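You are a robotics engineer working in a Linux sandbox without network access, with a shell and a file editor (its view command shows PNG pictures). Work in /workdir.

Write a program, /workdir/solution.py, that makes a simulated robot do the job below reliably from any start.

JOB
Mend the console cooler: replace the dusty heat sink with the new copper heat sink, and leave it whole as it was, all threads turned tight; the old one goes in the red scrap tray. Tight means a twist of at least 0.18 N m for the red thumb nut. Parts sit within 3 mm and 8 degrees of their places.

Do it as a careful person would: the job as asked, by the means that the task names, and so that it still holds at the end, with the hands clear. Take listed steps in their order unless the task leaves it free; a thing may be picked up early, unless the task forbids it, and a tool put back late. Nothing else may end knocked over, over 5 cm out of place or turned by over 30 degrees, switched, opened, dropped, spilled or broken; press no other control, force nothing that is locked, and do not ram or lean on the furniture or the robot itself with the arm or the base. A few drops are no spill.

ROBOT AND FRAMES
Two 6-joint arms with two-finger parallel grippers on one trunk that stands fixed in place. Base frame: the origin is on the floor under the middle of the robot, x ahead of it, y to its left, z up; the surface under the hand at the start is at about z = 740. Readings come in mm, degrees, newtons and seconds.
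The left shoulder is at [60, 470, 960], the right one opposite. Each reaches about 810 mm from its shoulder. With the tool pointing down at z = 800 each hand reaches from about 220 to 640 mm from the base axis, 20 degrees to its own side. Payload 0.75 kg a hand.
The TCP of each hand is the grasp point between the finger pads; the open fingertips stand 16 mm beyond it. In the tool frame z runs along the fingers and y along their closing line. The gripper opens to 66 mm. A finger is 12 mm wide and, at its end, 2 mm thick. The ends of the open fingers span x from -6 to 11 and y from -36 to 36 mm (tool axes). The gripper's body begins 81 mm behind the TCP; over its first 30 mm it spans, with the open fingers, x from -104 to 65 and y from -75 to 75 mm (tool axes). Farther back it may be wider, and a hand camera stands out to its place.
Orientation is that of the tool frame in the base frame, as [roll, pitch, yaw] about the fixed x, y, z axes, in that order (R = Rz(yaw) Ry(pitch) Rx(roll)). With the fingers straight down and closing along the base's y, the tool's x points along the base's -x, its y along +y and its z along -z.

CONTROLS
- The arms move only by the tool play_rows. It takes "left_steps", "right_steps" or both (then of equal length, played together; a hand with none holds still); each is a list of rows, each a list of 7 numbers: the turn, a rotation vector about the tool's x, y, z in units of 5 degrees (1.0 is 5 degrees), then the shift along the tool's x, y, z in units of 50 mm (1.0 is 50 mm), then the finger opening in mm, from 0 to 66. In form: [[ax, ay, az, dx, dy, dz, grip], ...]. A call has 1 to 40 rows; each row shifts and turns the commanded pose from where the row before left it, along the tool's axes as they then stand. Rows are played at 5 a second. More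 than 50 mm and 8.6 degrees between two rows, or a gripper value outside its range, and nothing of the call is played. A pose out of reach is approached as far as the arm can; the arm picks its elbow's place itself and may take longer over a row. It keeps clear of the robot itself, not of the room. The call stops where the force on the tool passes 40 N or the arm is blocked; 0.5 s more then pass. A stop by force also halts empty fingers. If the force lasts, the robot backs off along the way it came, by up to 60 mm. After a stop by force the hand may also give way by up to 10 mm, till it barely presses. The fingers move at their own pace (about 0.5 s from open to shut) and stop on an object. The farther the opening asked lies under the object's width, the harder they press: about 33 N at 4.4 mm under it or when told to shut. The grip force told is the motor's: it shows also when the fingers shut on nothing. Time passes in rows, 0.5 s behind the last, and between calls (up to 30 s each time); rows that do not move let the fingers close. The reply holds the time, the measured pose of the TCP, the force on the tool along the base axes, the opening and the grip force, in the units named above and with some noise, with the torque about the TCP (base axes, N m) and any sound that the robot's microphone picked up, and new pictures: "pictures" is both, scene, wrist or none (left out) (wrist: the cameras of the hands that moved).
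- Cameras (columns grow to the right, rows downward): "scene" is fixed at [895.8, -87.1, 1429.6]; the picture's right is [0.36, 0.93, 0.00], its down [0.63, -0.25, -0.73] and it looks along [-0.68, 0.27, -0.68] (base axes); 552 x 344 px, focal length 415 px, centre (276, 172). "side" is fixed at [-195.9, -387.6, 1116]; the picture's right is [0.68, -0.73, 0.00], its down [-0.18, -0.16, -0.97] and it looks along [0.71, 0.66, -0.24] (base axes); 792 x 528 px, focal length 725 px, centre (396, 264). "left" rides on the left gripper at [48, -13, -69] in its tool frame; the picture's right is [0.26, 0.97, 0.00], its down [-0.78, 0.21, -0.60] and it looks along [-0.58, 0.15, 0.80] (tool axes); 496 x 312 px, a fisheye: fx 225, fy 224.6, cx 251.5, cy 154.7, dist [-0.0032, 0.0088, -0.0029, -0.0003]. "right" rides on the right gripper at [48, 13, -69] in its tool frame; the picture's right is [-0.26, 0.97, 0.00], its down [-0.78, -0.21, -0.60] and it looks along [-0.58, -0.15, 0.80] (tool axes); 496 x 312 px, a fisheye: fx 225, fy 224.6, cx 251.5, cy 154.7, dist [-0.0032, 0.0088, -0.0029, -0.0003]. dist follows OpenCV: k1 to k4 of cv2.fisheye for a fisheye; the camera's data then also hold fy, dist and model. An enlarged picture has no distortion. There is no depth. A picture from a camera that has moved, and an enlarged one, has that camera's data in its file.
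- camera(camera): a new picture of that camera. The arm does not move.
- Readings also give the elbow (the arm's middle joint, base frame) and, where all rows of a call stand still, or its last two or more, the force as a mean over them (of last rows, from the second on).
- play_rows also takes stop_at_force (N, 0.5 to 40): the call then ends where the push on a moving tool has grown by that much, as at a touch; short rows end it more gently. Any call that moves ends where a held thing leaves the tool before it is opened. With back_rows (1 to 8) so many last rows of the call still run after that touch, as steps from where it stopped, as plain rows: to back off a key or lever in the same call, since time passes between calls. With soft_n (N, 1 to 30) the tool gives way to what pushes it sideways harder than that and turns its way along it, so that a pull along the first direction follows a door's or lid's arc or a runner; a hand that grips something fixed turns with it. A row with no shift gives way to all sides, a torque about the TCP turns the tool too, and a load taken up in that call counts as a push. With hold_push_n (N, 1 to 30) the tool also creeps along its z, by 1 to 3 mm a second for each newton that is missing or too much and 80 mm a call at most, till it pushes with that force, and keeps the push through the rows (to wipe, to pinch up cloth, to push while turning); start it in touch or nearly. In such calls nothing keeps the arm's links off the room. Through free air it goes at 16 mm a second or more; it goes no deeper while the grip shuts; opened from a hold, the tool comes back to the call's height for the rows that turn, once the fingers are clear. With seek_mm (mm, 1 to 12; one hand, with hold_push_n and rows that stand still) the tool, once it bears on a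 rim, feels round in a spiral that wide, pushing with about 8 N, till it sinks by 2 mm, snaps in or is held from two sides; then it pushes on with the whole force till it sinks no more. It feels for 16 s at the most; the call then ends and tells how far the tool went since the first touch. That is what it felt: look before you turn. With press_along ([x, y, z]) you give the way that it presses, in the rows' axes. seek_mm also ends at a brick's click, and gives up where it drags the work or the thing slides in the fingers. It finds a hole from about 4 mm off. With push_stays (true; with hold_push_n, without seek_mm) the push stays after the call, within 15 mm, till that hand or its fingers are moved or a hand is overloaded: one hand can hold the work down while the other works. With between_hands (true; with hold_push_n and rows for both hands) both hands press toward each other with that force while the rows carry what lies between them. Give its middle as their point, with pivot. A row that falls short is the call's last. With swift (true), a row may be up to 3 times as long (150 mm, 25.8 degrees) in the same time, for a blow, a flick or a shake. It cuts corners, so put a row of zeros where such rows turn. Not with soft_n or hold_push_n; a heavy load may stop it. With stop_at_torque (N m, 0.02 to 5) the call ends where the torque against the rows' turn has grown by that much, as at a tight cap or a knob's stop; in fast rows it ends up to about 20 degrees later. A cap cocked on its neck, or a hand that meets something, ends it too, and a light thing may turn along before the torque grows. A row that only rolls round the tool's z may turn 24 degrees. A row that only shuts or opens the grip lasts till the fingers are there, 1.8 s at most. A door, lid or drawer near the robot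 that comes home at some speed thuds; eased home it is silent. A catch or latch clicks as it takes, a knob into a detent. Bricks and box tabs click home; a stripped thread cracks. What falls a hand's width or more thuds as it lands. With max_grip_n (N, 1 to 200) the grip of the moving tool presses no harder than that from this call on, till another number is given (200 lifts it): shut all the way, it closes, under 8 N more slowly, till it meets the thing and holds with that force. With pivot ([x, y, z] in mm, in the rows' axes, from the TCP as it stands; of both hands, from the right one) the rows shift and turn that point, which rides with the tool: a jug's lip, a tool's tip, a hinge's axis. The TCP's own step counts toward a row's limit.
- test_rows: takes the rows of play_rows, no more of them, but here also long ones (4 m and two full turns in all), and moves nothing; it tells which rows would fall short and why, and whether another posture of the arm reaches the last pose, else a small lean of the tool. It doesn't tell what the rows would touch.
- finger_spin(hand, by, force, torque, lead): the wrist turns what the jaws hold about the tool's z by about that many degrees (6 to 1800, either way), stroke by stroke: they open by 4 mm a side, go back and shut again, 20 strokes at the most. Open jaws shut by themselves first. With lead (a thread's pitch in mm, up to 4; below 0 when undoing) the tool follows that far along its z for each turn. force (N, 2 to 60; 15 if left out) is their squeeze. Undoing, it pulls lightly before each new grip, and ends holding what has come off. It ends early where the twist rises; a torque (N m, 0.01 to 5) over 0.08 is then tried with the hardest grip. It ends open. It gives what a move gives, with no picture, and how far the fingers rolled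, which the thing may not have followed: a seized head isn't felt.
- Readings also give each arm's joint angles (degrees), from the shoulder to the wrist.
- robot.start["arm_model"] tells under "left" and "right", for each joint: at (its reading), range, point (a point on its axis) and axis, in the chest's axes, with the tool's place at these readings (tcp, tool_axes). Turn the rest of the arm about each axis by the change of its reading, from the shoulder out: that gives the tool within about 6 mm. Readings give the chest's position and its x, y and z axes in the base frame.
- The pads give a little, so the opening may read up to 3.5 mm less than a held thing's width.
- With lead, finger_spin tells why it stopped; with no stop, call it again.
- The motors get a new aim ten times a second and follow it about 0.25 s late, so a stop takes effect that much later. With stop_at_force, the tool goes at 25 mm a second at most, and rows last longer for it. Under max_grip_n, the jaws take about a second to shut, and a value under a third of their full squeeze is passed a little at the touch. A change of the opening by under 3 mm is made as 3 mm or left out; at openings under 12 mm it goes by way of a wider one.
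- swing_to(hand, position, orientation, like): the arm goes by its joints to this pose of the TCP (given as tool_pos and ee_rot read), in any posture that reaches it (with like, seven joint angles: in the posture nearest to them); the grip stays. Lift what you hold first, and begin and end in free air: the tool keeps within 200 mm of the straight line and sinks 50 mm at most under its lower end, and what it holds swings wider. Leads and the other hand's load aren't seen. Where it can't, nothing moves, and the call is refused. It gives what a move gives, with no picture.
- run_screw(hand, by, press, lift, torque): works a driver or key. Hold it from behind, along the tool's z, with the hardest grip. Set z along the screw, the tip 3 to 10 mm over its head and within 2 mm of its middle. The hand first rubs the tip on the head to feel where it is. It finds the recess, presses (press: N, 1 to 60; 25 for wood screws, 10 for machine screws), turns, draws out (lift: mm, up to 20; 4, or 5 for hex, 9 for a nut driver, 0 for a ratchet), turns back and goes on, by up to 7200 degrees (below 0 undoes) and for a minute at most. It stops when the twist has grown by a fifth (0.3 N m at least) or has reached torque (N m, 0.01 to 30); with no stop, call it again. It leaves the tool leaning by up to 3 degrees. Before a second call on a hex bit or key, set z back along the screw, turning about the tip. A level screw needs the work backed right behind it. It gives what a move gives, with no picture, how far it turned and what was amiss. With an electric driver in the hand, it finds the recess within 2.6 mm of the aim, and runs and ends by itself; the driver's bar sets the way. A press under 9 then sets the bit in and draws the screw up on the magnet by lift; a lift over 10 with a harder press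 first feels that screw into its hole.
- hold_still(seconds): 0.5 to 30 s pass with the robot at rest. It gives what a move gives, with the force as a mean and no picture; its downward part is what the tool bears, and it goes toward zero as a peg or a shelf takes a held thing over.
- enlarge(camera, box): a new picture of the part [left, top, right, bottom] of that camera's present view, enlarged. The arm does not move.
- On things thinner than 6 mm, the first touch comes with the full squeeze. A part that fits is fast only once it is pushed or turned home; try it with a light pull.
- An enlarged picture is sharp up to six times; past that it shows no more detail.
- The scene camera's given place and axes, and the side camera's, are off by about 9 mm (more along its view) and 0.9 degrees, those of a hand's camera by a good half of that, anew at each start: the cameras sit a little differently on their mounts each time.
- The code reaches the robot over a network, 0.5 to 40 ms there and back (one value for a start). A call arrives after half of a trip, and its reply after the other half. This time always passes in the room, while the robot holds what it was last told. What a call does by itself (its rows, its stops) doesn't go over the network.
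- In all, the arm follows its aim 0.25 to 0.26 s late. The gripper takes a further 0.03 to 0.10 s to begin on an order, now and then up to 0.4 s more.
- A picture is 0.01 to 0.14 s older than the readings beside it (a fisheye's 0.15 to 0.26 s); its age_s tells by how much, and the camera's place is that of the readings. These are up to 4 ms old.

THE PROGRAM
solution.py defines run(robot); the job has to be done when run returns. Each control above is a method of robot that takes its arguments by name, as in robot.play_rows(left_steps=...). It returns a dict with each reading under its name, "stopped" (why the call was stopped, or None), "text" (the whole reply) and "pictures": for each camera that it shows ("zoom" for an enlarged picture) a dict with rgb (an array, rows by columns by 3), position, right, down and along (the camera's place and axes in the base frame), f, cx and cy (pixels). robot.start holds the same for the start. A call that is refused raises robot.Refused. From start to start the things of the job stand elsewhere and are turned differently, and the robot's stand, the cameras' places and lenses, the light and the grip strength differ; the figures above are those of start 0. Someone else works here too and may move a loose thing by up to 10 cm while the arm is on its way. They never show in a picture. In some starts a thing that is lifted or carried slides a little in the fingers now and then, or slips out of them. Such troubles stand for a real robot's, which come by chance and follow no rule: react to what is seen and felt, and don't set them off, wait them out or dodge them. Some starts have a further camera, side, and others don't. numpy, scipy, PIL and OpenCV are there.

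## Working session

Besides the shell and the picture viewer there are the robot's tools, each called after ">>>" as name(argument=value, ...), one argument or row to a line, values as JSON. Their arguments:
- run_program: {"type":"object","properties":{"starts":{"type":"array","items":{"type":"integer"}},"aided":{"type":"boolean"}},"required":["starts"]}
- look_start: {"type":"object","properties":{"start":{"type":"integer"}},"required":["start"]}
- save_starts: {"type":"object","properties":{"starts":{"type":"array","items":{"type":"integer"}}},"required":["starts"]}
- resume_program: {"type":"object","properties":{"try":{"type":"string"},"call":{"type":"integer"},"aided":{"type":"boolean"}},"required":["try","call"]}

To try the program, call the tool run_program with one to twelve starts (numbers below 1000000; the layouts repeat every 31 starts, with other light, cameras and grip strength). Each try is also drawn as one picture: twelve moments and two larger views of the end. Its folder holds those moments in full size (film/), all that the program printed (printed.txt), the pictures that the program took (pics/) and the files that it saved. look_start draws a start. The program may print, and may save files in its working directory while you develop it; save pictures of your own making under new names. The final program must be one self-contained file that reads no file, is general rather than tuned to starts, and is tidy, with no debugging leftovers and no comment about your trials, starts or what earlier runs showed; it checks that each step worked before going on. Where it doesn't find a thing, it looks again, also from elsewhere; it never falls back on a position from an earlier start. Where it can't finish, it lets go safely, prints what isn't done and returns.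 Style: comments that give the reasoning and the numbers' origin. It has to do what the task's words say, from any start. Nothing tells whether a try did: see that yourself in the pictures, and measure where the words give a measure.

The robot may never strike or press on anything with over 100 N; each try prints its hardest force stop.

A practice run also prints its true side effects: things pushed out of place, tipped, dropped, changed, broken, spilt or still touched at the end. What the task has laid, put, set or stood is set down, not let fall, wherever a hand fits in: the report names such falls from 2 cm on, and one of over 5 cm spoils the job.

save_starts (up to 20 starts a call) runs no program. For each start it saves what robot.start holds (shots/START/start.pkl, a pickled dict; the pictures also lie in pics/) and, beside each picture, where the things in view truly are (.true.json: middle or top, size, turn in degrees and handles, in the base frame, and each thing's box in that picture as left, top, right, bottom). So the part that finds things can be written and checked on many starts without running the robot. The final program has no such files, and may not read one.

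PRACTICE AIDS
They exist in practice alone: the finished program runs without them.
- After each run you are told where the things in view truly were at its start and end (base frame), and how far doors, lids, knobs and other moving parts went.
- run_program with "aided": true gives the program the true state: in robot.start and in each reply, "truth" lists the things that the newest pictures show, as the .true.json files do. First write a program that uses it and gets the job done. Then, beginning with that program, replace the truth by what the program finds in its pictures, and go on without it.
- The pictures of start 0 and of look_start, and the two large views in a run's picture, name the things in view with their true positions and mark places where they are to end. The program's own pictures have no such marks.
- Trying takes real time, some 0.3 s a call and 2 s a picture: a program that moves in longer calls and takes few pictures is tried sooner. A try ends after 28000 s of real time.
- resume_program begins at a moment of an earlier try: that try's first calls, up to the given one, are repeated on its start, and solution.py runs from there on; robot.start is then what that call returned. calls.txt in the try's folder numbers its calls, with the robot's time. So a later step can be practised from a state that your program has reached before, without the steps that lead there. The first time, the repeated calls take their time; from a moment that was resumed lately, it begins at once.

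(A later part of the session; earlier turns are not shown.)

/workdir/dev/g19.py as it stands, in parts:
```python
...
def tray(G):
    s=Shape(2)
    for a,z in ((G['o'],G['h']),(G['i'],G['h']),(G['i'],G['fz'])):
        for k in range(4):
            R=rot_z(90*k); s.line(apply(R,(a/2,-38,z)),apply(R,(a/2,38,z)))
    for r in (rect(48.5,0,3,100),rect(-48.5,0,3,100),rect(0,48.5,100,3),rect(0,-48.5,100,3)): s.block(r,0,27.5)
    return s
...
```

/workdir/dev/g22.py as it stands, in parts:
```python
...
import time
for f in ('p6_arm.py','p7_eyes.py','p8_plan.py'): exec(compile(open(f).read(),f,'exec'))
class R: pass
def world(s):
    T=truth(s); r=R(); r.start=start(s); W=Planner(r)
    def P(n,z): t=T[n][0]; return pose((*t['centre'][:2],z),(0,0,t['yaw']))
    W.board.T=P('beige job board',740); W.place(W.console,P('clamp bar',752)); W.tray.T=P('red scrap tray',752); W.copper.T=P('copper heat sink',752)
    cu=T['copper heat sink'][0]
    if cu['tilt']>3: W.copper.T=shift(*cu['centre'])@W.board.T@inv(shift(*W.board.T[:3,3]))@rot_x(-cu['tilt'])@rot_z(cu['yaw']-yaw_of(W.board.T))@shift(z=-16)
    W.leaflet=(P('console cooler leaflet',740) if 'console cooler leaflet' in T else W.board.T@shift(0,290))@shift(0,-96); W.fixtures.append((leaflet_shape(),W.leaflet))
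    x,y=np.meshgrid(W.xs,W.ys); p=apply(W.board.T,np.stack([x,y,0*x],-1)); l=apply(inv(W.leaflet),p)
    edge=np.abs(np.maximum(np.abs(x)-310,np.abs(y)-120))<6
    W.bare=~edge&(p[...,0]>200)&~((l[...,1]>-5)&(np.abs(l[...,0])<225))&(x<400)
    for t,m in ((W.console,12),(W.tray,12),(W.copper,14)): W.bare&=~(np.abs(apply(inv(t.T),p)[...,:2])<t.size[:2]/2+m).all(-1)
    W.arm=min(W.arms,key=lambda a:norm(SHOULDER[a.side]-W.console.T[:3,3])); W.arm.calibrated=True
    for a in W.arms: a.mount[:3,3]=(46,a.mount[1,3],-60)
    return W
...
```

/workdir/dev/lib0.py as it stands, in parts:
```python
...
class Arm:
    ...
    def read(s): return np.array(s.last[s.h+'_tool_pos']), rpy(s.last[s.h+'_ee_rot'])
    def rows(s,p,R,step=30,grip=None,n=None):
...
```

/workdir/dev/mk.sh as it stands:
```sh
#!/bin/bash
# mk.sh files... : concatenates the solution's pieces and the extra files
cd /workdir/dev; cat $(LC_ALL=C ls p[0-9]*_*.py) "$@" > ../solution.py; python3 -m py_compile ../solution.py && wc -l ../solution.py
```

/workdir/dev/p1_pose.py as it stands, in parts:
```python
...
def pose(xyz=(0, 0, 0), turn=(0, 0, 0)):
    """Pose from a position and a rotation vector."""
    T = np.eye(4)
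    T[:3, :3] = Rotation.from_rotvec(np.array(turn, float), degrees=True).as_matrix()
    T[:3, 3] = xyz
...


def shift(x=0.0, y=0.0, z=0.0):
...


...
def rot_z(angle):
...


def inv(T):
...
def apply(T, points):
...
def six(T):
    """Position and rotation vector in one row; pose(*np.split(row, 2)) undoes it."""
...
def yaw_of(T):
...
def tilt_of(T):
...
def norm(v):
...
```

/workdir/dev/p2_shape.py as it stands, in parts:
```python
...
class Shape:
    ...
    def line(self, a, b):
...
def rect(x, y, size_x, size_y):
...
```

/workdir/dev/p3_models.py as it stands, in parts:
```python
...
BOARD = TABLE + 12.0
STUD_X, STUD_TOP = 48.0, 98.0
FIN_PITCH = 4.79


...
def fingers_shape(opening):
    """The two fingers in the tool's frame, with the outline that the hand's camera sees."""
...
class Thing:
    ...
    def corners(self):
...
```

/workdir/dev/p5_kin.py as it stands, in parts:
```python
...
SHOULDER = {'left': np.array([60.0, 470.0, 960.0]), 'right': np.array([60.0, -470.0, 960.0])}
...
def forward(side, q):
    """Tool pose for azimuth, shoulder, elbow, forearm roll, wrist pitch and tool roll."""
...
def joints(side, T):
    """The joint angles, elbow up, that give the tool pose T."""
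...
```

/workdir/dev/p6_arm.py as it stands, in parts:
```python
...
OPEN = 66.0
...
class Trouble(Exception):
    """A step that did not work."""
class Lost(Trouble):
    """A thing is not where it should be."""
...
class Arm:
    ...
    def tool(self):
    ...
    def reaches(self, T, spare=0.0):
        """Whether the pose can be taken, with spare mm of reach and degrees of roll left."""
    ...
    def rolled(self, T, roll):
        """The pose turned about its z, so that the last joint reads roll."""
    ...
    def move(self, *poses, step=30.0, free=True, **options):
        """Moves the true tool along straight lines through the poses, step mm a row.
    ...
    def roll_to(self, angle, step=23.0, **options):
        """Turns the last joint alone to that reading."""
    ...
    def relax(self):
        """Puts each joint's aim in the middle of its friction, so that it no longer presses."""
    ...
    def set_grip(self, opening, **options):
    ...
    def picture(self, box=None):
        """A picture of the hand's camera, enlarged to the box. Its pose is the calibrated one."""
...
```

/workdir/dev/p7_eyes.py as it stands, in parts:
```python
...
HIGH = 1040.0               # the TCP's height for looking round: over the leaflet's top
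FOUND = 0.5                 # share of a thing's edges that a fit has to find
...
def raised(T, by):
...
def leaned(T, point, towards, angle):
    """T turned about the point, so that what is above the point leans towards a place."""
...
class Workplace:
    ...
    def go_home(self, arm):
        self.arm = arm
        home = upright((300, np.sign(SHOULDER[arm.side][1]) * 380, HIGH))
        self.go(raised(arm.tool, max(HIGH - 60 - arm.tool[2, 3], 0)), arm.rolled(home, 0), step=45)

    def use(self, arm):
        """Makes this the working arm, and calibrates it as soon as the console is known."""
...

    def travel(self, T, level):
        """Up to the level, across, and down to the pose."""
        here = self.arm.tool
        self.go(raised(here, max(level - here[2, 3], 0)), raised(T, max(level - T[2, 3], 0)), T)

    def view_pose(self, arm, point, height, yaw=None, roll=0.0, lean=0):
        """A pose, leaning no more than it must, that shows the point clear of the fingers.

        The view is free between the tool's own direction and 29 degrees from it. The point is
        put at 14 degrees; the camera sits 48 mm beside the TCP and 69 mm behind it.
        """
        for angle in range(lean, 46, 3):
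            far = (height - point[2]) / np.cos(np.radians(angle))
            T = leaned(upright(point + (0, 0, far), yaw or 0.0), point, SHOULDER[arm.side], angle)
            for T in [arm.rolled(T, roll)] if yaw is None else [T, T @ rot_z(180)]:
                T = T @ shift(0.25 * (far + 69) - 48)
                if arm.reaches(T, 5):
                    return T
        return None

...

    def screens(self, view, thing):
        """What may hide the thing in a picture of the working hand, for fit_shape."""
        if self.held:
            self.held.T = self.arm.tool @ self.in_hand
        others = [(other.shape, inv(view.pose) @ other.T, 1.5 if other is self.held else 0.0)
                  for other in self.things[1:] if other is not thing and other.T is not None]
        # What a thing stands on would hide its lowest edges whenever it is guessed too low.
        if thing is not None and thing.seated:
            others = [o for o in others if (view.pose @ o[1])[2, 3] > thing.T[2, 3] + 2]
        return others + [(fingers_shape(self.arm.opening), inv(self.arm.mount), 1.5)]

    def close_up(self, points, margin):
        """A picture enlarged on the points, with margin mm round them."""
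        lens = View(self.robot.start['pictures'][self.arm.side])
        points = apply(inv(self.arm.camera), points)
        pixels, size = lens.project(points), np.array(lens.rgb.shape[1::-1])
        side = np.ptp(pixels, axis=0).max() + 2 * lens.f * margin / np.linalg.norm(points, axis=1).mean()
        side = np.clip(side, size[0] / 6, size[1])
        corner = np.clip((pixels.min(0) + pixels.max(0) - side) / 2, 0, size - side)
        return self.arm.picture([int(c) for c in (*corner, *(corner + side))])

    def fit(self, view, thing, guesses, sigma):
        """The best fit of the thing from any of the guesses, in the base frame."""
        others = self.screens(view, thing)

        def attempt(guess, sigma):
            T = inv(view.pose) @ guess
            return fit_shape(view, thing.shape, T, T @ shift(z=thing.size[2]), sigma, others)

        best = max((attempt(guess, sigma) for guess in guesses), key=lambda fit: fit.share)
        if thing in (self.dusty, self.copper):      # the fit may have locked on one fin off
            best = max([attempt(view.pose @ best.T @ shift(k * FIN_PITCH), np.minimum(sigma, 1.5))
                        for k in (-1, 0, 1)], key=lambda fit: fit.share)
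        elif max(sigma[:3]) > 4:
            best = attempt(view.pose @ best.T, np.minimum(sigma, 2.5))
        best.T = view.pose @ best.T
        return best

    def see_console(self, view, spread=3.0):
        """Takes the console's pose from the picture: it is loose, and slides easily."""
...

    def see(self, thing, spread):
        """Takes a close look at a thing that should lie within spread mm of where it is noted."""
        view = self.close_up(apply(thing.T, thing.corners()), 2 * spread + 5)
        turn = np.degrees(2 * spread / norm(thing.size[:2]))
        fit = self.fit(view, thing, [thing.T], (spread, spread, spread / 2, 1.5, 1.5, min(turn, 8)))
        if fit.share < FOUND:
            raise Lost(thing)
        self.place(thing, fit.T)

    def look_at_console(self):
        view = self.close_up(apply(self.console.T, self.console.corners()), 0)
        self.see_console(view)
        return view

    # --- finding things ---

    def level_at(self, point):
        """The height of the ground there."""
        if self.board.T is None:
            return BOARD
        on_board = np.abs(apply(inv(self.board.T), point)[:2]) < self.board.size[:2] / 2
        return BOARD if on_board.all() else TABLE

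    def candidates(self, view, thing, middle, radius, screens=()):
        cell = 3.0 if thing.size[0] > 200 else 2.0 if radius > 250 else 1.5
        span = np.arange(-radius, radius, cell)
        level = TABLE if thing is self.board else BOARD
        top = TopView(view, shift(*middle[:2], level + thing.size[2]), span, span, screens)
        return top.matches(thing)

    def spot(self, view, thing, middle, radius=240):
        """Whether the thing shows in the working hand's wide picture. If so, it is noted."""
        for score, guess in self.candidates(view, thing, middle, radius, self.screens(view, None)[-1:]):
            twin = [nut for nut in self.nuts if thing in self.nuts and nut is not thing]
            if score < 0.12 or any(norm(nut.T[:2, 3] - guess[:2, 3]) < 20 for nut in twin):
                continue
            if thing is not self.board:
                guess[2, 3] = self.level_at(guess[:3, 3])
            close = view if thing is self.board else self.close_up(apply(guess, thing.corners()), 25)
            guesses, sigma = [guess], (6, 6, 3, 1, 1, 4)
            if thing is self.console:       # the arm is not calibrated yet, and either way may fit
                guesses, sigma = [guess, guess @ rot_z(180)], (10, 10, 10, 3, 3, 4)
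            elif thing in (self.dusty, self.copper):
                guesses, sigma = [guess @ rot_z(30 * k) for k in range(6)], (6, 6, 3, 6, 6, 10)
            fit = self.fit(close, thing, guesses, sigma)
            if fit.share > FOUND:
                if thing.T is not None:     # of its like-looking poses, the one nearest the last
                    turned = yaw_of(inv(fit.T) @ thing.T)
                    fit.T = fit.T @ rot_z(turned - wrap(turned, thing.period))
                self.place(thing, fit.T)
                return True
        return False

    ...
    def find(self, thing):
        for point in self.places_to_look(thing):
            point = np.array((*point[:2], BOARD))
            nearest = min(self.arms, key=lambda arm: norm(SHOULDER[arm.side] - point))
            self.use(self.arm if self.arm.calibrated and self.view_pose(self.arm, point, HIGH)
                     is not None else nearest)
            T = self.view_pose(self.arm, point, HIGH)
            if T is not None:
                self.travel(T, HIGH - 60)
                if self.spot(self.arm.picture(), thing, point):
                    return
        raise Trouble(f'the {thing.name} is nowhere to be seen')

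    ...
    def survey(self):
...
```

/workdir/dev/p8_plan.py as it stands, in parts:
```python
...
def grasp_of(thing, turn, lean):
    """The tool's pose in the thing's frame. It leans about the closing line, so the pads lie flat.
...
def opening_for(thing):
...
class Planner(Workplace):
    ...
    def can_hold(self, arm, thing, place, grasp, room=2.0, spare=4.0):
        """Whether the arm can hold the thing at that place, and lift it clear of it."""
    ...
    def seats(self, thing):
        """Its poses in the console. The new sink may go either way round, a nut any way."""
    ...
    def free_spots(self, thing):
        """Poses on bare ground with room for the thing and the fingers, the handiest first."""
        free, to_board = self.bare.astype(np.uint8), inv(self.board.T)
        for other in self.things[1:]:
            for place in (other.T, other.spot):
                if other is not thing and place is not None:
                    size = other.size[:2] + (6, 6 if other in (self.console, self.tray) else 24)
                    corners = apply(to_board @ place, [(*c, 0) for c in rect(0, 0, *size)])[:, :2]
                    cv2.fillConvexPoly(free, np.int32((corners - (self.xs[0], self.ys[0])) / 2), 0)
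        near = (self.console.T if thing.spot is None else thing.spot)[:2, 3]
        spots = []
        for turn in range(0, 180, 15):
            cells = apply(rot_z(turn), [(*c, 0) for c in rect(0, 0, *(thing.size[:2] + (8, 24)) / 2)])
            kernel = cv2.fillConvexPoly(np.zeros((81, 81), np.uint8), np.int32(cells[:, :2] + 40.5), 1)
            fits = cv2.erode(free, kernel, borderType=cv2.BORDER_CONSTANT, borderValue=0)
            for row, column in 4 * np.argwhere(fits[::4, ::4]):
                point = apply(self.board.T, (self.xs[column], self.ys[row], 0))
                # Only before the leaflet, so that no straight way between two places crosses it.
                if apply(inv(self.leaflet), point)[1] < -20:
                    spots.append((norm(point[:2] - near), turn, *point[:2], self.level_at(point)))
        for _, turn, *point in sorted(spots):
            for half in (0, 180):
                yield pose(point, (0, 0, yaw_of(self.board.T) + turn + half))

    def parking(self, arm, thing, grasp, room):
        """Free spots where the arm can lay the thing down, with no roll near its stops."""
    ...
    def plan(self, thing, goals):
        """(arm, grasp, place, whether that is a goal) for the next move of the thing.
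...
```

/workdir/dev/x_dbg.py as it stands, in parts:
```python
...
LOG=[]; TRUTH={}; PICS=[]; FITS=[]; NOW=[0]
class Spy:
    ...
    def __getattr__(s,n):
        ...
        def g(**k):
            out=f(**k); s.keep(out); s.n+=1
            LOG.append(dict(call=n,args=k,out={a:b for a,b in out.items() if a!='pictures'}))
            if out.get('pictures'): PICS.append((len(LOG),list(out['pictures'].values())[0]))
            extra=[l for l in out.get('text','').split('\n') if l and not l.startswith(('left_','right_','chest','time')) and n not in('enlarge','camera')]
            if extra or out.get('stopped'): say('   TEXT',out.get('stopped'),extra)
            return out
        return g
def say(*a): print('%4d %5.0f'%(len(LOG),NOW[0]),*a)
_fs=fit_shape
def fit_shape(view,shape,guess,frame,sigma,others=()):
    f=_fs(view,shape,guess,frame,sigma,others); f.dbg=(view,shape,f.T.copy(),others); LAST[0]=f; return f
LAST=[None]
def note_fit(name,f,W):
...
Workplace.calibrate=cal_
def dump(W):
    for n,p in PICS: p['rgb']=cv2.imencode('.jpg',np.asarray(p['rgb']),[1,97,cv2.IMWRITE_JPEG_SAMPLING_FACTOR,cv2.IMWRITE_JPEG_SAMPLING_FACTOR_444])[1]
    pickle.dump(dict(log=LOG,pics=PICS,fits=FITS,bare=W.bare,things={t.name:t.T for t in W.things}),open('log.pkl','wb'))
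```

View /tmp/m.png

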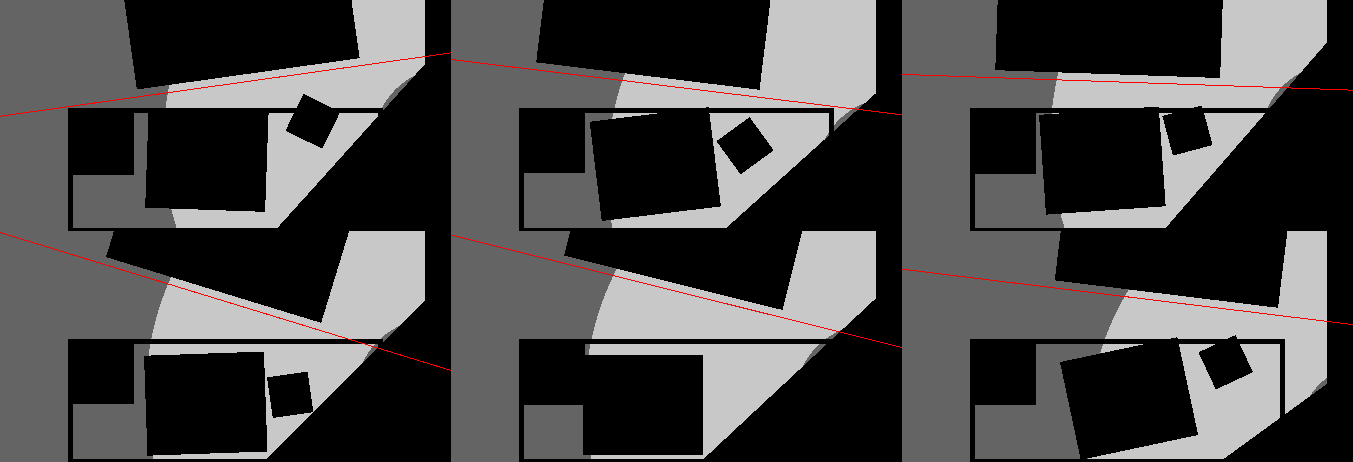

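```bash
cd /workdir/dev; python3 - <<'E'
s=open('g22.py').read()
s=s.replace("shift(*cu['centre'])@W.board.T@inv(shift(*W.board.T[:3,3]))@rot_x","shift(*cu['centre'])@rot_z(yaw_of(W.board.T))@rot_x")
open('g22.py','w').write(s)
s=open('p8_plan.py').read()
a=s.index("        spots = []\n"); b=s.index("        for _, turn, *point in sorted(spots)")
s=s[:a]+'''        spots = []
        for turn in range(0, 180, 15):
            fits = []
            for margin in ((8, 24), (28, 44)):      # just enough, and with room to spare
                cells = apply(rot_z(turn), [(*c, 0) for c in rect(0, 0, *(thing.size[:2] + margin) / 2)])
                kernel = cv2.fillConvexPoly(np.zeros((91, 91), np.uint8), np.int32(cells[:, :2] + 45.5), 1)
                fits.append(cv2.erode(free, kernel, borderType=cv2.BORDER_CONSTANT, borderValue=0))
            for row, column in 4 * np.argwhere(fits[0][::4, ::4]):
                point = apply(self.board.T, (self.xs[column], self.ys[row], 0))
                cost = norm(point[:2] - near) + (0 if fits[1][row, column] else 200)
                spots.append((cost, turn, *point[:2], self.level_at(point)))
'''+s[b:]
open('p8_plan.py','w').write(s)
s=open('p7_eyes.py').read()
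a=s.index("    def travel(self"); b=s.index("    def view_pose")
s=s[:a]+'''    def travel(self, T, level):
        """Up to the level, across, and down to the pose; round the leaflet's corner if need be."""
        way = [raised(end, max(level - end[2, 3], 0)) for end in (self.arm.tool, T)]
        if self.leaflet is not None and level < HIGH - 1:
            behind = [max(apply(inv(self.leaflet), end[:3, 3])[1] + 30, 0) for end in way]
            way[1:1] = [shift(*-depth * self.leaflet[:3, 1]) @ end
                        for depth, end in zip(behind, way) if depth]
        self.go(*way, T)

'''+s[b:]
s=s.replace("self.travel(T, HIGH - 60)","self.travel(T, HIGH)").replace("+ 90),\n                    HIGH - 60)","+ 90),\n                    HIGH)")
s=s.replace("self.go(raised(arm.tool, max(HIGH - 60 - arm.tool[2, 3], 0)), arm.rolled(home, 0), step=45)","self.travel(arm.rolled(home, 0), HIGH)")
a=s.index("    def screens(self"); b=s.index("    def close_up")
s=s[:a]+'''    def in_front(self):
        """The fingers and what they hold, as fit_shape takes what may hide a thing."""
        hand = inv(self.arm.mount)
        return ([(fingers_shape(self.arm.opening), hand, 1.5)]
                + ([(self.held.shape, hand @ self.in_hand, 1.5)] if self.held else []))

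    def screens(self, view, thing):
        """All that may hide the thing: the hand, and whatever reaches higher than its foot."""
        foot = -np.inf if thing.T is None else thing.T[2, 3] + 2
        return self.in_front() + [
            (other.shape, inv(view.pose) @ other.T, 0.0) for other in self.things[1:]
            if other not in (thing, self.held) and other.T is not None
            and other.T[2, 3] + other.size[2] > foot]

'''+s[b:]
s=s.replace("self.screens(view, None)[-1:]","self.in_front()")
s=s.replace('''        best.T = view.pose @ best.T
        return best''','''        best.T = view.pose @ best.T
        if thing in self.nuts:      # which way its ridges point does not matter
            best.T = best.T @ rot_z(yaw_of(inv(best.T) @ guesses[0]))
        return best''')
a=s.index("    def see(self"); b=s.index("    def look_at_console")
s=s[:a]+'''    def see(self, thing, spread):
        """Takes a close look at a thing that should lie within spread mm of where it is noted."""
        view = self.close_up(apply(thing.T, thing.corners()), 2 * spread + 5)
        turn = 8 if thing in self.nuts else np.degrees(2 * spread / norm(thing.size[:2]))
        fit = self.fit(view, thing, [thing.T], (spread, spread, spread / 3, 2, 2, turn))
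        if fit.share < FOUND:
            raise Lost(thing)
        # A fit's tilt is uncertain by a degree or two; so little means that it lies flat.
        flat = shift(*fit.T[:3, 3]) @ rot_z(yaw_of(fit.T))
        top = shift(z=thing.size[2])
        self.place(thing, fit.T if tilt_of(fit.T) > 4 else shift(*(fit.T @ top - flat @ top)[:3, 3]) @ flat)

    def see_held(self, view):
        """Where the thing sits in the fingers. It can slide, and turn about their closing line."""
        thing, hand = self.held, inv(self.arm.mount)
        others = self.in_front()[:1]
        yaw = 8 if thing in self.nuts else 1
        for spread in (2.0, 6.0):
            fits = [fit_shape(view, thing.shape, hand @ self.in_hand @ shift(k * FIN_PITCH),
                              hand @ shift(3, 0, 12), (spread, 0.5, spread, 1, 2 * spread, yaw), others)
                    for k in ((0, -1, 1) if thing in (self.dusty, self.copper) else (0,))]
            fit = max(fits, key=lambda fit: fit.share)
            if fit.share > FOUND:
                found = inv(hand) @ fit.T
                if thing in self.nuts:
                    found = found @ rot_z(yaw_of(inv(found) @ self.in_hand))
                self.in_hand = found
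                return
        raise Trouble(f'the {thing.name} does not show in the fingers')

'''+s[b:]
s=s.replace('''            self.use(self.arm if self.arm.calibrated and self.view_pose(self.arm, point, HIGH)
                     is not None else nearest)
''','''            if not self.held and not (self.arm.calibrated
                                      and self.view_pose(self.arm, point, HIGH) is not None):
                self.use(nearest)
''')
open('p7_eyes.py','w').write(s)
s=open('p3_models.py').read()
s=s.replace("STUD_X, STUD_TOP = 48.0, 98.0\n","STUD_X, STUD_TOP = 48.0, 98.0\nTHREAD = 5.7                # how far a nut rises till it is free; it then rests on the stud's tip\n")
open('p3_models.py','w').write(s)
E
cat > p9_job.py <<'E'


# ---------------------------------------------------------------------------
# The job
# ---------------------------------------------------------------------------

CARRY = BOARD + 122         # a carried part's foot passes over the nuts on their studs
GRIP = 20                   # N: firm for parts of a few hundred grams, and harmless to the fins
END_ROLL = 166              # a stroke on a nut runs from one such roll to the other
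TIGHT = 0.28                # N m: 0.18 are asked for; the wrist's friction blurs that by 0.1


class Job(Planner):

    # --- feeling the way down ---

    def lower(self, T, heights):
        """Goes down through the heights over the pose. Where it bears, it tells how high it is.

        Each stage starts from the measured pose, which keeps the hand on its line. Bearing on
        something, the hand stays over its aim and the force grows by about 3 N a millimetre.
        """
        arm = self.arm
        for height in heights:
            step = np.clip(norm(raised(T, height)[:3, 3] - arm.tool[:3, 3]) / 2, 1.5, 4)
            done = arm.move(raised(T, height), step=step, free=False)
            self.check_held()
            over = arm.tool[2, 3] - T[2, 3]
            if not done or over - height + (arm.push - 3) / 3 > 4:
                arm.relax()
                return over
        return None

    def check_held(self):
        """Raises Lost if the fingers no longer hold the part."""
        thing = self.held
        if thing and abs(self.arm.opening + 0.7 - thing.size[1]) > 2.5:
            thing.T, self.held = self.arm.tool @ self.in_hand, None
            raise Lost(thing)

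    def go(self, *poses, **options):
        try:
            super().go(*poses, **options)
        finally:
            self.check_held()

    def look_in_hand(self, with_console):
        view = self.arm.picture((100, 0, 400, 300))
        self.check_held()
        self.see_held(view)
        if with_console:
            self.see_console(view)

    # --- picking up and putting down ---

    def take(self, thing, grasp):
        arm = self.arm
        arm.grip = OPEN
        self.travel(thing.T @ shift(z=50) @ grasp, CARRY + 19)
        for height, spread in ((50, 6.0), (18, 2.0)):
            if height < 50:
                arm.grip = opening_for(thing)
                self.go(thing.T @ shift(z=height) @ grasp, step=10)
            if not thing.seated:
                self.see(thing, spread)
            elif height < 50:
                self.look_at_console()
            if not self.can_hold(arm, thing, thing.T, grasp, -2, 0):
                raise Trouble(f'the {thing.name} cannot be gripped as planned')
        for height in (10, 5):
            self.go(thing.T @ shift(z=height) @ grasp, step=4)
        if self.lower(thing.T @ grasp, (2, 0)) is not None:
            raise Lost(thing)
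        arm.set_grip(0, max_grip_n=GRIP)
        self.held, self.in_hand = thing, inv(grasp)
        self.check_held()
        seated, thing.seated = self.in_console(thing.T), False
        start = arm.tool
        for height in [3, 7] + list(range(15, int(thing.entry) + 15, 15)) * seated:
            self.go(raised(start, height), step=2 if height < 10 else 4, free=False)
        self.go(raised(start, thing.entry * seated + 20), step=6, free=False)
        self.look_in_hand(seated)

    def carry(self, place, height):
        T = raised(place @ inv(self.in_hand), height)
        self.travel(T, CARRY + T[2, 3] - height - place[2, 3])

    def release(self):
        arm, thing = self.arm, self.held
        thing.T, self.held = arm.tool @ self.in_hand, None
        arm.set_grip(opening_for(thing))
        self.go(raised(arm.tool, 25), step=6)

    def lay(self, thing, place):
        """Sets the held thing down on the ground or in the tray."""
        in_tray = inv(self.tray.T) @ place
        if norm(in_tray[:2, 3]) < 40:
            self.carry(place, 70)
            self.see(self.tray, 6.0)
            place = self.tray.T @ in_tray
        self.carry(place, 35) if norm(in_tray[:2, 3]) >= 40 else self.go(
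            raised(place @ inv(self.in_hand), 35), step=10)
        T = place @ inv(self.in_hand)
        self.go(raised(T, 20), step=6)
        over = self.lower(T, (14, 9, 6, *range(4, -11, -2)))
        if over is None or over > 7:
            raise Trouble(f'the {thing.name} did not land where the ground should be')
        self.release()

    def seat(self, thing, place):
        """Puts the held part into the console.

        Part and console are measured in one picture, so most errors of the hand cancel. Chamfers
        and pointed pins take up 1.5 mm. If the part still bears on a rim, it is lifted and tried
        again, later a little to each side.
        """
        in_console, rest = inv(self.console.T) @ place, THREAD * (thing in self.nuts)
        self.carry(place, thing.entry + 14)
        for aside in ((0, 0), (0, 0), (1.2, 0), (-1.2, 0), (0, 1.2), (0, -1.2)):
            self.look_in_hand(True)
            place = self.console.T @ shift(*aside) @ in_console
            T = place @ inv(self.in_hand)
            if not self.can_hold(self.arm, thing, place, inv(self.in_hand), -2, 0):
                break
            for height in (9, 6, 4, 3.5, 3, 3, 3):
                self.go(raised(T, thing.entry + height), step=3)
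                miss = apply(self.arm.tool @ self.in_hand, thing.marks) - apply(place, thing.marks)
                if height <= 4 and np.abs(miss[:, :2]).max() < 0.6:
                    break
            entering = thing.entry + np.arange(1, -8, -2)
            over = self.lower(T, [*entering[entering > rest + 4], *np.arange(entering[-1] - 6, rest + 4, -6),
                                  *(rest + np.arange(3, -8, -2))])
            if over is not None and abs(over - rest) < 2.5:
                self.release()
                return
            self.go(raised(T, thing.entry + 12), step=4, free=False)
        raise Trouble(f'the {thing.name} will not go into its place')

    def check_seated(self, thing, place):
        """Whether the part lies in its seat; its pose is noted either way."""
        in_console = inv(self.console.T) @ place @ shift(z=THREAD * (thing in self.nuts))
        view = self.look_at_console()
        seat = self.console.T @ in_console
        fit = self.fit(view, thing, [seat], (2, 2, 2, 2, 2, 8 if thing in self.nuts else 2))
        if fit.share < FOUND:
            raise Lost(thing)
        off = six(inv(seat) @ fit.T)
        thing.seated = norm(off[:2]) < 2.2 and abs(off[2]) < 2.2 and norm(off[3:]) < 4
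        thing.T = seat if thing.seated else fit.T
        return thing.seated

    def transfer(self, thing, goals=None):
        """Brings the thing to one of the poses that goals() lists, or else to a free spot."""
        for _ in range(8):
            try:
                arm, grasp, place, last = self.plan(thing, goals and goals())
                if arm is not self.arm:     # its calibration shifts what is noted: plan anew
                    self.use(arm)
                    continue
                self.take(thing, grasp)
                if self.in_console(place):
                    place = min(goals(), key=lambda goal: norm(six(inv(place) @ goal)))
                    self.seat(thing, place)
                    last = self.check_seated(thing, place)
                else:
                    self.lay(thing, place)
                if last:
                    return
            except Trouble as trouble:
                self.recover(trouble)
        raise Trouble(f'the {thing.name} could not be put where it belongs')

    def recover(self, trouble):
        print('Trying again:', trouble)
        raise trouble

    # --- the thumb nuts ---

    def spin_pose(self, arm, nut, roll):
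        """The grasp for turning a nut. At the end of its reach the hand leans a little; the round
        nut then rolls between the pads as in a universal joint."""
        head = apply(nut.T, (0, 0, 9))
        for lean in range(13):
            T = leaned(nut.T @ grasp_of(nut, 0, 0) @ shift(0.5), head, SHOULDER[arm.side], lean)
            if all(arm.reaches(raised(arm.rolled(T, 0), height), 2) for height in (0, 25)):
                return arm.rolled(T, roll), lean
        return None, np.inf

    def see_nut(self, nut):
        """How far the nut stands over its seat."""
        view = self.look_at_console()
        seat = self.console.T @ nut.seat
        fit = self.fit(view, nut, [nut.T], (0.4, 0.4, 1.5, 0.5, 0.5, 8))
        if fit.share < FOUND - 0.1:
            raise Lost(nut)
        rise = (inv(seat) @ fit.T)[2, 3]
        nut.T = seat @ shift(z=np.clip(rise, 0, THREAD))
        return rise

    def come_to(self, nut, roll):
        self.use(min(self.arms, key=lambda arm: self.spin_pose(arm, nut, 0)[1]
                     + (0 if arm.calibrated else 4) + 0.5 * (arm is not self.arm)))
        T, _ = self.spin_pose(self.arm, nut, roll)
        if T is None:
            raise Trouble(f'the {nut.name} is out of reach')
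        self.arm.grip = opening_for(nut)
        self.travel(raised(T, 25), CARRY + 19)
        self.see_nut(nut)
        for height in (14, 7, 3):
            self.go(raised(self.spin_pose(self.arm, nut, roll)[0], height), step=4)

    def stroke(self, nut, sense, force, **options):
        """One turn of the wrist on the nut: sense 1 does it up. The hand is centred anew for each
        stroke, since a nut that is held off the axis creeps out of the pads."""
        arm = self.arm
        for _ in range(4):
            T, _ = self.spin_pose(arm, nut, -sense * END_ROLL)
            off = (inv(T) @ arm.tool)[:3, 3]
            if norm(off[:2]) < 0.7 and abs(off[2]) < 1.0:
                break
            self.go(T, step=4)
        arm.set_grip(0, max_grip_n=force)
        if abs(arm.opening + 0.7 - nut.size[1]) > 2.5:
            raise Lost(nut)
        whole = arm.roll_to(sense * END_ROLL, **options)
        arm.set_grip(opening_for(nut) - 3)
        return whole

    def undo(self, nut):
        self.come_to(nut, END_ROLL)
        for count in range(1, 12):
            self.stroke(nut, -1, 25 if count == 1 else 12)
            self.arm.roll_to(END_ROLL)
            if self.see_nut(nut) > THREAD - 1.2 and count >= 6:
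                nut.T = self.console.T @ nut.seat @ shift(z=THREAD)
                self.go(raised(self.arm.tool, 20), step=6)
                return
        raise Trouble(f'the {nut.name} does not come off')

    def tighten(self, nut):
        self.come_to(nut, -END_ROLL)
        for _ in range(12):
            whole = self.stroke(nut, 1, 15, stop_at_torque=TIGHT)
            self.arm.roll_to(-END_ROLL)
            if self.see_nut(nut) < 1.2 and not whole:
                self.go(raised(self.arm.tool, 20), step=6)
                return
        raise Trouble(f'the {nut.name} does not get tight')

    # --- the whole job ---

    def keep_spots(self):
        """The largest parts choose first, lest the small ones break up the room."""
        for part in (self.collar, self.dusty, self.bar, self.fan, *self.nuts):
            part.spot = next(self.parking(self.arm, part, grasp_of(part, 0, 0), 2.0), None)

    def steps(self):
        yield 'look the workplace over', lambda: (self.survey(), self.keep_spots())
        for nut in self.nuts:
            yield f'undo the {nut.name}', lambda: self.undo(nut)
            yield f'take off the {nut.name}', lambda: self.transfer(nut)
        for part in (self.bar, self.fan, self.collar):
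            yield f'take off the {part.name}', lambda: self.transfer(part)
        yield 'put the dusty heat sink in the tray', lambda: self.transfer(self.dusty, self.tray_places)
        for part in (self.copper, self.collar, self.fan, self.bar):
            yield f'fit the {part.name}', lambda: self.transfer(part, lambda: self.seats(part))
        for nut in self.nuts:
            yield f'put on the {nut.name}', lambda: self.transfer(nut, lambda: self.seats(nut))
            yield f'tighten the {nut.name}', lambda: self.tighten(nut)
E
python3 - <<'E'
s=open('/workdir/dev/x_dbg.py').read()
s=s.replace("def say(*a): print('%4d %5.0f'%(len(LOG),NOW[0]),*a)","TXT=[]\ndef say(*a): TXT.append(' '.join(map(str,('%4d %5.0f'%(len(LOG),NOW[0]),)+a)))")
s=s.replace("'chest','time'))","'chest','time','left joints','right joints'))")
s=s.replace("def dump(W):\n","""_sh=Workplace.see_held
def sh_(W,view):
    before=W.in_hand
    try: _sh(W,view)
    finally:
        f=max(RECENT[-3:] if W.held in (W.dusty,W.copper) else RECENT[-1:],key=lambda f:f.share); k=note_fit('held',f,W)
        say('  held p%d'%k,W.held.name,'%.2f'%f.share,f.count,'moved',six(inv(before)@W.in_hand).round(1))
Workplace.see_held=sh_
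_low=Job.lower
def low_(W,T,hs):
    n=len(LOG); o=_low(W,T,hs); a=W.arm; rows=[]
    for l,h in zip(LOG[n:],hs):
        r=l['out']; R=shift(*r[a.side+'_tool_pos']); R[:3,:3]=Rotation.from_euler('xyz',r[a.side+'_ee_rot'],degrees=True).as_matrix()
        d=forward(a.side,joints(a.side,R)+a.zeros)[:3,3]-T[:3,3]; rows.append('%g:%.1f(%.1f,%.1f)%.0f'%(h,d[2],d[0],d[1],r[a.side+'_force'][2]))
    say('  lower',None if o is None else '%.1f'%o,' '.join(rows)); return o
Job.lower=low_
_plan=Planner.plan
def plan_(W,t,g):
    o=_plan(W,t,g); say('  plan',t.name,o[0].side,'lean %.0f'%(180-tilt_of(o[1])),o[2][:3,3].round(),'%.0f'%yaw_of(o[2]),o[3]); return o
Planner.plan=plan_
_sn=Job.see_nut
def sn_(W,n):
    r=_sn(W,n); say('  rise %.1f'%r); return r
Job.see_nut=sn_
def dump(W):
    open('log.txt','w').write('\\n'.join(TXT)+'\\n')
""")
s=s.replace("LAST[0]=f; return f\nLAST=[None]","RECENT.append(f); del RECENT[:-9]; return f\nRECENT=[]")
open('/workdir/dev/x_dbg.py','w').write(s)
E
cat > e9.py <<'E'
def state(W): return dict(things=[(t.T,t.seated,t.spot) for t in W.things],arms=[(a.zeros,a.mount,a.lag,a.aim,a.grip,a.calibrated) for a in W.arms],arm=W.arms.index(W.arm),bare=W.bare,leaflet=W.leaflet)
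def run(robot):
    robot=Spy(robot); W=Job(robot); t0=time.process_time(); S={}
    try:
        for name,step in W.steps():
            if W.arm: S[name]=(len(LOG),pickle.loads(pickle.dumps(state(W))))
            say('STEP',name); step()
        W.go_home(W.arm); print('done')
    except Exception: print(name); print(traceback.format_exc()[-500:]); say(traceback.format_exc())
    finally: dump(W); pickle.dump(S,open('states.pkl','wb')); print('cpu',time.process_time()-t0)
E
./mk.sh x_dbg.py e9.py; timeout 500 python3 g22.py 1 5 7 10 11 17 19 30 0 2
```

```text
1658 ../solution.py
1 r0(198,168) r0(-82,-96) r0(-34,152) r0(69,160) r0(326,247) | tray r30 | cu r0 | r0 r0 r0 r0 r0 3s
5 r0(166,48) r0(85,-56) r0(70,160) r0(278,200) r0(-65,176) | tray r15 | cu r0 | r0 r0 r0 r0 r0 3s
7 r0(213,64) r0(70,-96) r0(-41,151) r0(350,200) r0(246,175) | tray r27 | cu r0 | r0 r0 r0 r0 r0 3s
10 r0(109,0) r0(13,-95) r0(45,151) r0(-137,159) r0(245,207) | tray r21 | cu r0 | r0 r0 r0 r0 r0 3s
11 l0(-353,88) l6(-369,152) l0(-346,-8) l0(-314,176) l0(-202,-64) | tray l0 | cu r0 | l0 l0 l0 l0 l6 3s
17 r0(198,64) r0(102,80) r0(21,152) r0(286,256) r0(-114,176) | tray r21 | cu r0 | r0 r0 r0 r0 r0 3s
19 l0(-338,216) l0(-146,152) l0(-298,160) l0(-370,96) l0(-370,-7) | tray l0 | cu r18 | l0 l0 l0 l0 l0 3s
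30 r0(245,8) r0(253,159) r0(141,167) r0(357,88) r0(5,167) | tray r42! | cu r0 | r0 r0 r0 r0 r0 8s
0 l0(118,-72) l0(-266,-48) l0(-98,160) l0(-362,16) l0(-242,208) | tray l0 | cu l30 | l0 l0 l0 l0 l0 3s
2 r6(350,-16) r0(350,48) r0(126,160) r0(238,168) r0(214,-64) | tray l0 | cu r0 | r0 r0 r0 r6 r0 3s
```

>>> run_program(
  starts=[0],
  aided=true,
)

```text
start 0: the program ran to its end; ended at 91 s after 64 calls; force stops 0; side effects: none; picture: runs/016_start0/film.png
truly, at the start (base frame, mm): open games console middle [369.0, 101.0, 801.0], turned -86.0 degrees; copper heat sink middle [449.0, -75.0, 768.0], turned -17.0 degrees; blue air collar middle [374.0, 102.0, 813.0], turned -86.0 degrees; processor fan middle [374.0, 102.0, 822.0], turned -86.0 degrees; clamp bar middle [374.0, 102.0, 834.0], turned -86.0 degrees; red thumb nut middle [371.0, 149.0, 846.0], turned -86.0 degrees; red thumb nut middle [377.0, 54.0, 846.0], turned -86.0 degrees; dusty heat sink middle [374.0, 102.0, 787.0], turned -86.0 degrees; scrap tray top [416.0, 305.0, 756.0], turned -91.0 degrees; beige job board middle [356.0, 62.0, 746.0], turned -91.0 degrees; console cooler leaflet middle [635.0, 13.0, 873.0], turned -102.0 degrees; red scrap tray middle [416.0, 305.0, 766.0], turned -91.0 degrees
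truly, at the end (base frame, mm): open games console middle [369.0, 101.0, 801.0], turned -86.0 degrees; copper heat sink middle [449.0, -75.0, 768.0], turned -17.0 degrees; blue air collar middle [374.0, 102.0, 813.0], turned -86.0 degrees; processor fan middle [374.0, 102.0, 822.0], turned -86.0 degrees; clamp bar middle [374.0, 102.0, 834.0], turned -86.0 degrees; red thumb nut middle [371.0, 149.0, 846.0], turned -86.0 degrees; red thumb nut middle [377.0, 54.0, 846.0], turned -86.0 degrees; dusty heat sink middle [374.0, 102.0, 787.0], turned -86.0 degrees; scrap tray top [416.0, 305.0, 756.0], turned -91.0 degrees; red scrap tray middle [416.0, 305.0, 766.0], turned -91.0 degrees
look the workplace over
n
    say('STEP',name); step()
                      ~~~~^^
  File "solution.py", line 1561, in <lambda>
    yield 'look the workplace over', lambda: (self.survey(), self.keep_spots())
                                              ~~~~~~~~~~~^^
  File "solution.py", line 1131, in survey
    self.find(self.console)
    ~~~~~~~~~^^^^^^^^^^^^^^
  File "solution.py", line 1069, in find
    raise Trouble(f'the {thing.name} is nowhere to be seen')
<run_path>.Trouble: the console is nowhere to be seen

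cpu 10.149605883
```

```bash
cd /workdir; wc -l dev/p[0-9]*_*.py dev/x_dbg.py | tail -15; tail -n +22 runs/016_start0/log.txt | cut -c1-230
```

```text
    9 dev/p0_head.py
   64 dev/p1_pose.py
  106 dev/p2_shape.py
  194 dev/p3_models.py
  174 dev/p4_fit.py
   65 dev/p4b_find.py
   52 dev/p5_kin.py
  156 dev/p6_arm.py
  358 dev/p7_eyes.py
  125 dev/p8_plan.py
  269 dev/p9_job.py
   76 dev/x_dbg.py
 1648 total
  File "solution.py", line 1655, in run
    say('STEP',name); step()
                      ~~~~^^
  File "solution.py", line 1561, in <lambda>
    yield 'look the workplace over', lambda: (self.survey(), self.keep_spots())
                                              ~~~~~~~~~~~^^
  File "solution.py", line 1131, in survey
    self.find(self.console)
    ~~~~~~~~~^^^^^^^^^^^^^^
  File "solution.py", line 1069, in find
    raise Trouble(f'the {thing.name} is nowhere to be seen')
<run_path>.Trouble: the console is nowhere to be seen
```

```bash
cd /workdir; ls dev runs; head -40 runs/016_start0/log.txt; cat runs/016_start0/printed.txt | tail -20; wc -l dev/p*.py
```

```text
dev:
bundle.py
e1.py
e2.py
e3.py
e4.py
e5.py
e6.py
e7.py
e8.py
e9.py
e_a0.py
e_cal.py
g1.py
g10.py
g11.py
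g12.py
g13.py
g14.py
g15.py
g16.py
g17.py
g18.py
g19.py
g2.py
g20.py
g21.py
g22.py
g23.py
g3.py
g4.py
g5.py
g6.py
g7.py
g8.py
g9.py
kin.py
lib0.py
ls_log.py
mk.sh
mont.py
old_p3.py
old_p3b.py
p0_head.py
p1_pose.py
p2_shape.py
p3_models.py
p4_fit.py
p4b_find.py
p5_kin.py
p6_arm.py
p7_eyes.py
p8_plan.py
p9_job.py
plot.py
reach.py
reach2.py
show.py
sv.py
truth.py
v.py
x_dbg.py
x_log.py

runs:
003_start0
004_start0
005_start0
005_start1
006_start1
006_start4
007_start0
007_start1
008_start0
009_start0
010_start0
011_start0
012_start0
013_start0
014_start0
015_start0
015_start5
016_start0
   0     0 STEP look the workplace over
   4     7   cand p0 console [('0.20', 374, 91), ('0.09', 344, -332), ('0.08', 344, 445)]
   8    13   cand p1 console [('0.07', 374, 106), ('0.04', 488, 37), ('0.03', 491, 169)]
  12    18   cand p2 console [('0.16', 356, -479), ('0.08', 308, -356), ('0.06', 488, -494)]
  14    20   fit p3 console 0.20 1232 moved [  -1.6   -3.5    4.2    1.9    0.2 -174.8]
  15    20   cand p4 console [('0.26', 359, 88), ('0.08', 647, 355), ('0.07', 359, 433)]
  19    26   cand p5 console [('0.08', 374, 106), ('0.03', 485, 34), ('0.03', 491, 169)]
  22    31   cand p6 console [('0.04', 794, 382), ('0.04', 638, 346), ('0.03', 644, 478)]
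  25    37   cand p7 console [('0.08', 372, 111), ('0.03', 507, 120), ('0.03', 399, -21)]
  29    43   cand p8 console [('0.07', 366, -367), ('0.06', 423, -487), ('0.05', 282, -487)]
  33    48   cand p9 console [('0.11', 363, 103), ('0.06', 390, 247), ('0.05', 486, 154)]
  37    53   cand p10 console [('0.17', 336, -486), ('0.10', 351, -618), ('0.09', 300, -354)]
  39    54   fit p11 console 0.20 1214 moved [   2.6  -17.7  -28.4   -1.4    2.5 -176.4]
  43    59   cand p12 console [('0.04', 360, 492), ('0.04', 267, 588), ('0.03', 492, 525)]
  46    64   cand p13 console [('0.02', 512, 72), ('0.02', 614, -99), ('0.02', 476, 201)]
  50    72   cand p14 console [('0.07', 551, -292), ('0.04', 680, -262), ('0.04', 518, -469)]
  54    78   cand p15 console [('0.04', 554, 352), ('0.04', 389, 121), ('0.03', 677, 304)]
  58    84   cand p16 console [('0.13', 404, -522), ('0.06', 533, -489), ('0.05', 446, -387)]
  60    85   fit p17 console 0.16 980 moved [   0.2   -2.7   16.3    2.3   -1.1 -178.4]
  64    91   cand p18 console [('0.04', 650, 531), ('0.03', 419, 588), ('0.03', 512, 492)]
  64    91 Traceback (most recent call last):
  File "solution.py", line 1655, in run
    say('STEP',name); step()
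                      ~~~~^^
  File "solution.py", line 1561, in <lambda>
    yield 'look the workplace over', lambda: (self.survey(), self.keep_spots())
                                              ~~~~~~~~~~~^^
  File "solution.py", line 1131, in survey
    self.find(self.console)
    ~~~~~~~~~^^^^^^^^^^^^^^
  File "solution.py", line 1069, in find
    raise Trouble(f'the {thing.name} is nowhere to be seen')
<run_path>.Trouble: the console is nowhere to be seen

look the workplace over
n
    say('STEP',name); step()
                      ~~~~^^
  File "solution.py", line 1561, in <lambda>
    yield 'look the workplace over', lambda: (self.survey(), self.keep_spots())
                                              ~~~~~~~~~~~^^
  File "solution.py", line 1131, in survey
    self.find(self.console)
    ~~~~~~~~~^^^^^^^^^^^^^^
  File "solution.py", line 1069, in find
    raise Trouble(f'the {thing.name} is nowhere to be seen')
<run_path>.Trouble: the console is nowhere to be seen

cpu 10.149605883
    9 dev/p0_head.py
   64 dev/p1_pose.py
  106 dev/p2_shape.py
  194 dev/p3_models.py
  174 dev/p4_fit.py
   65 dev/p4b_find.py
   52 dev/p5_kin.py
  156 dev/p6_arm.py
  358 dev/p7_eyes.py
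  125 dev/p8_plan.py
  269 dev/p9_job.py
   17 dev/plot.py
 1589 total
```

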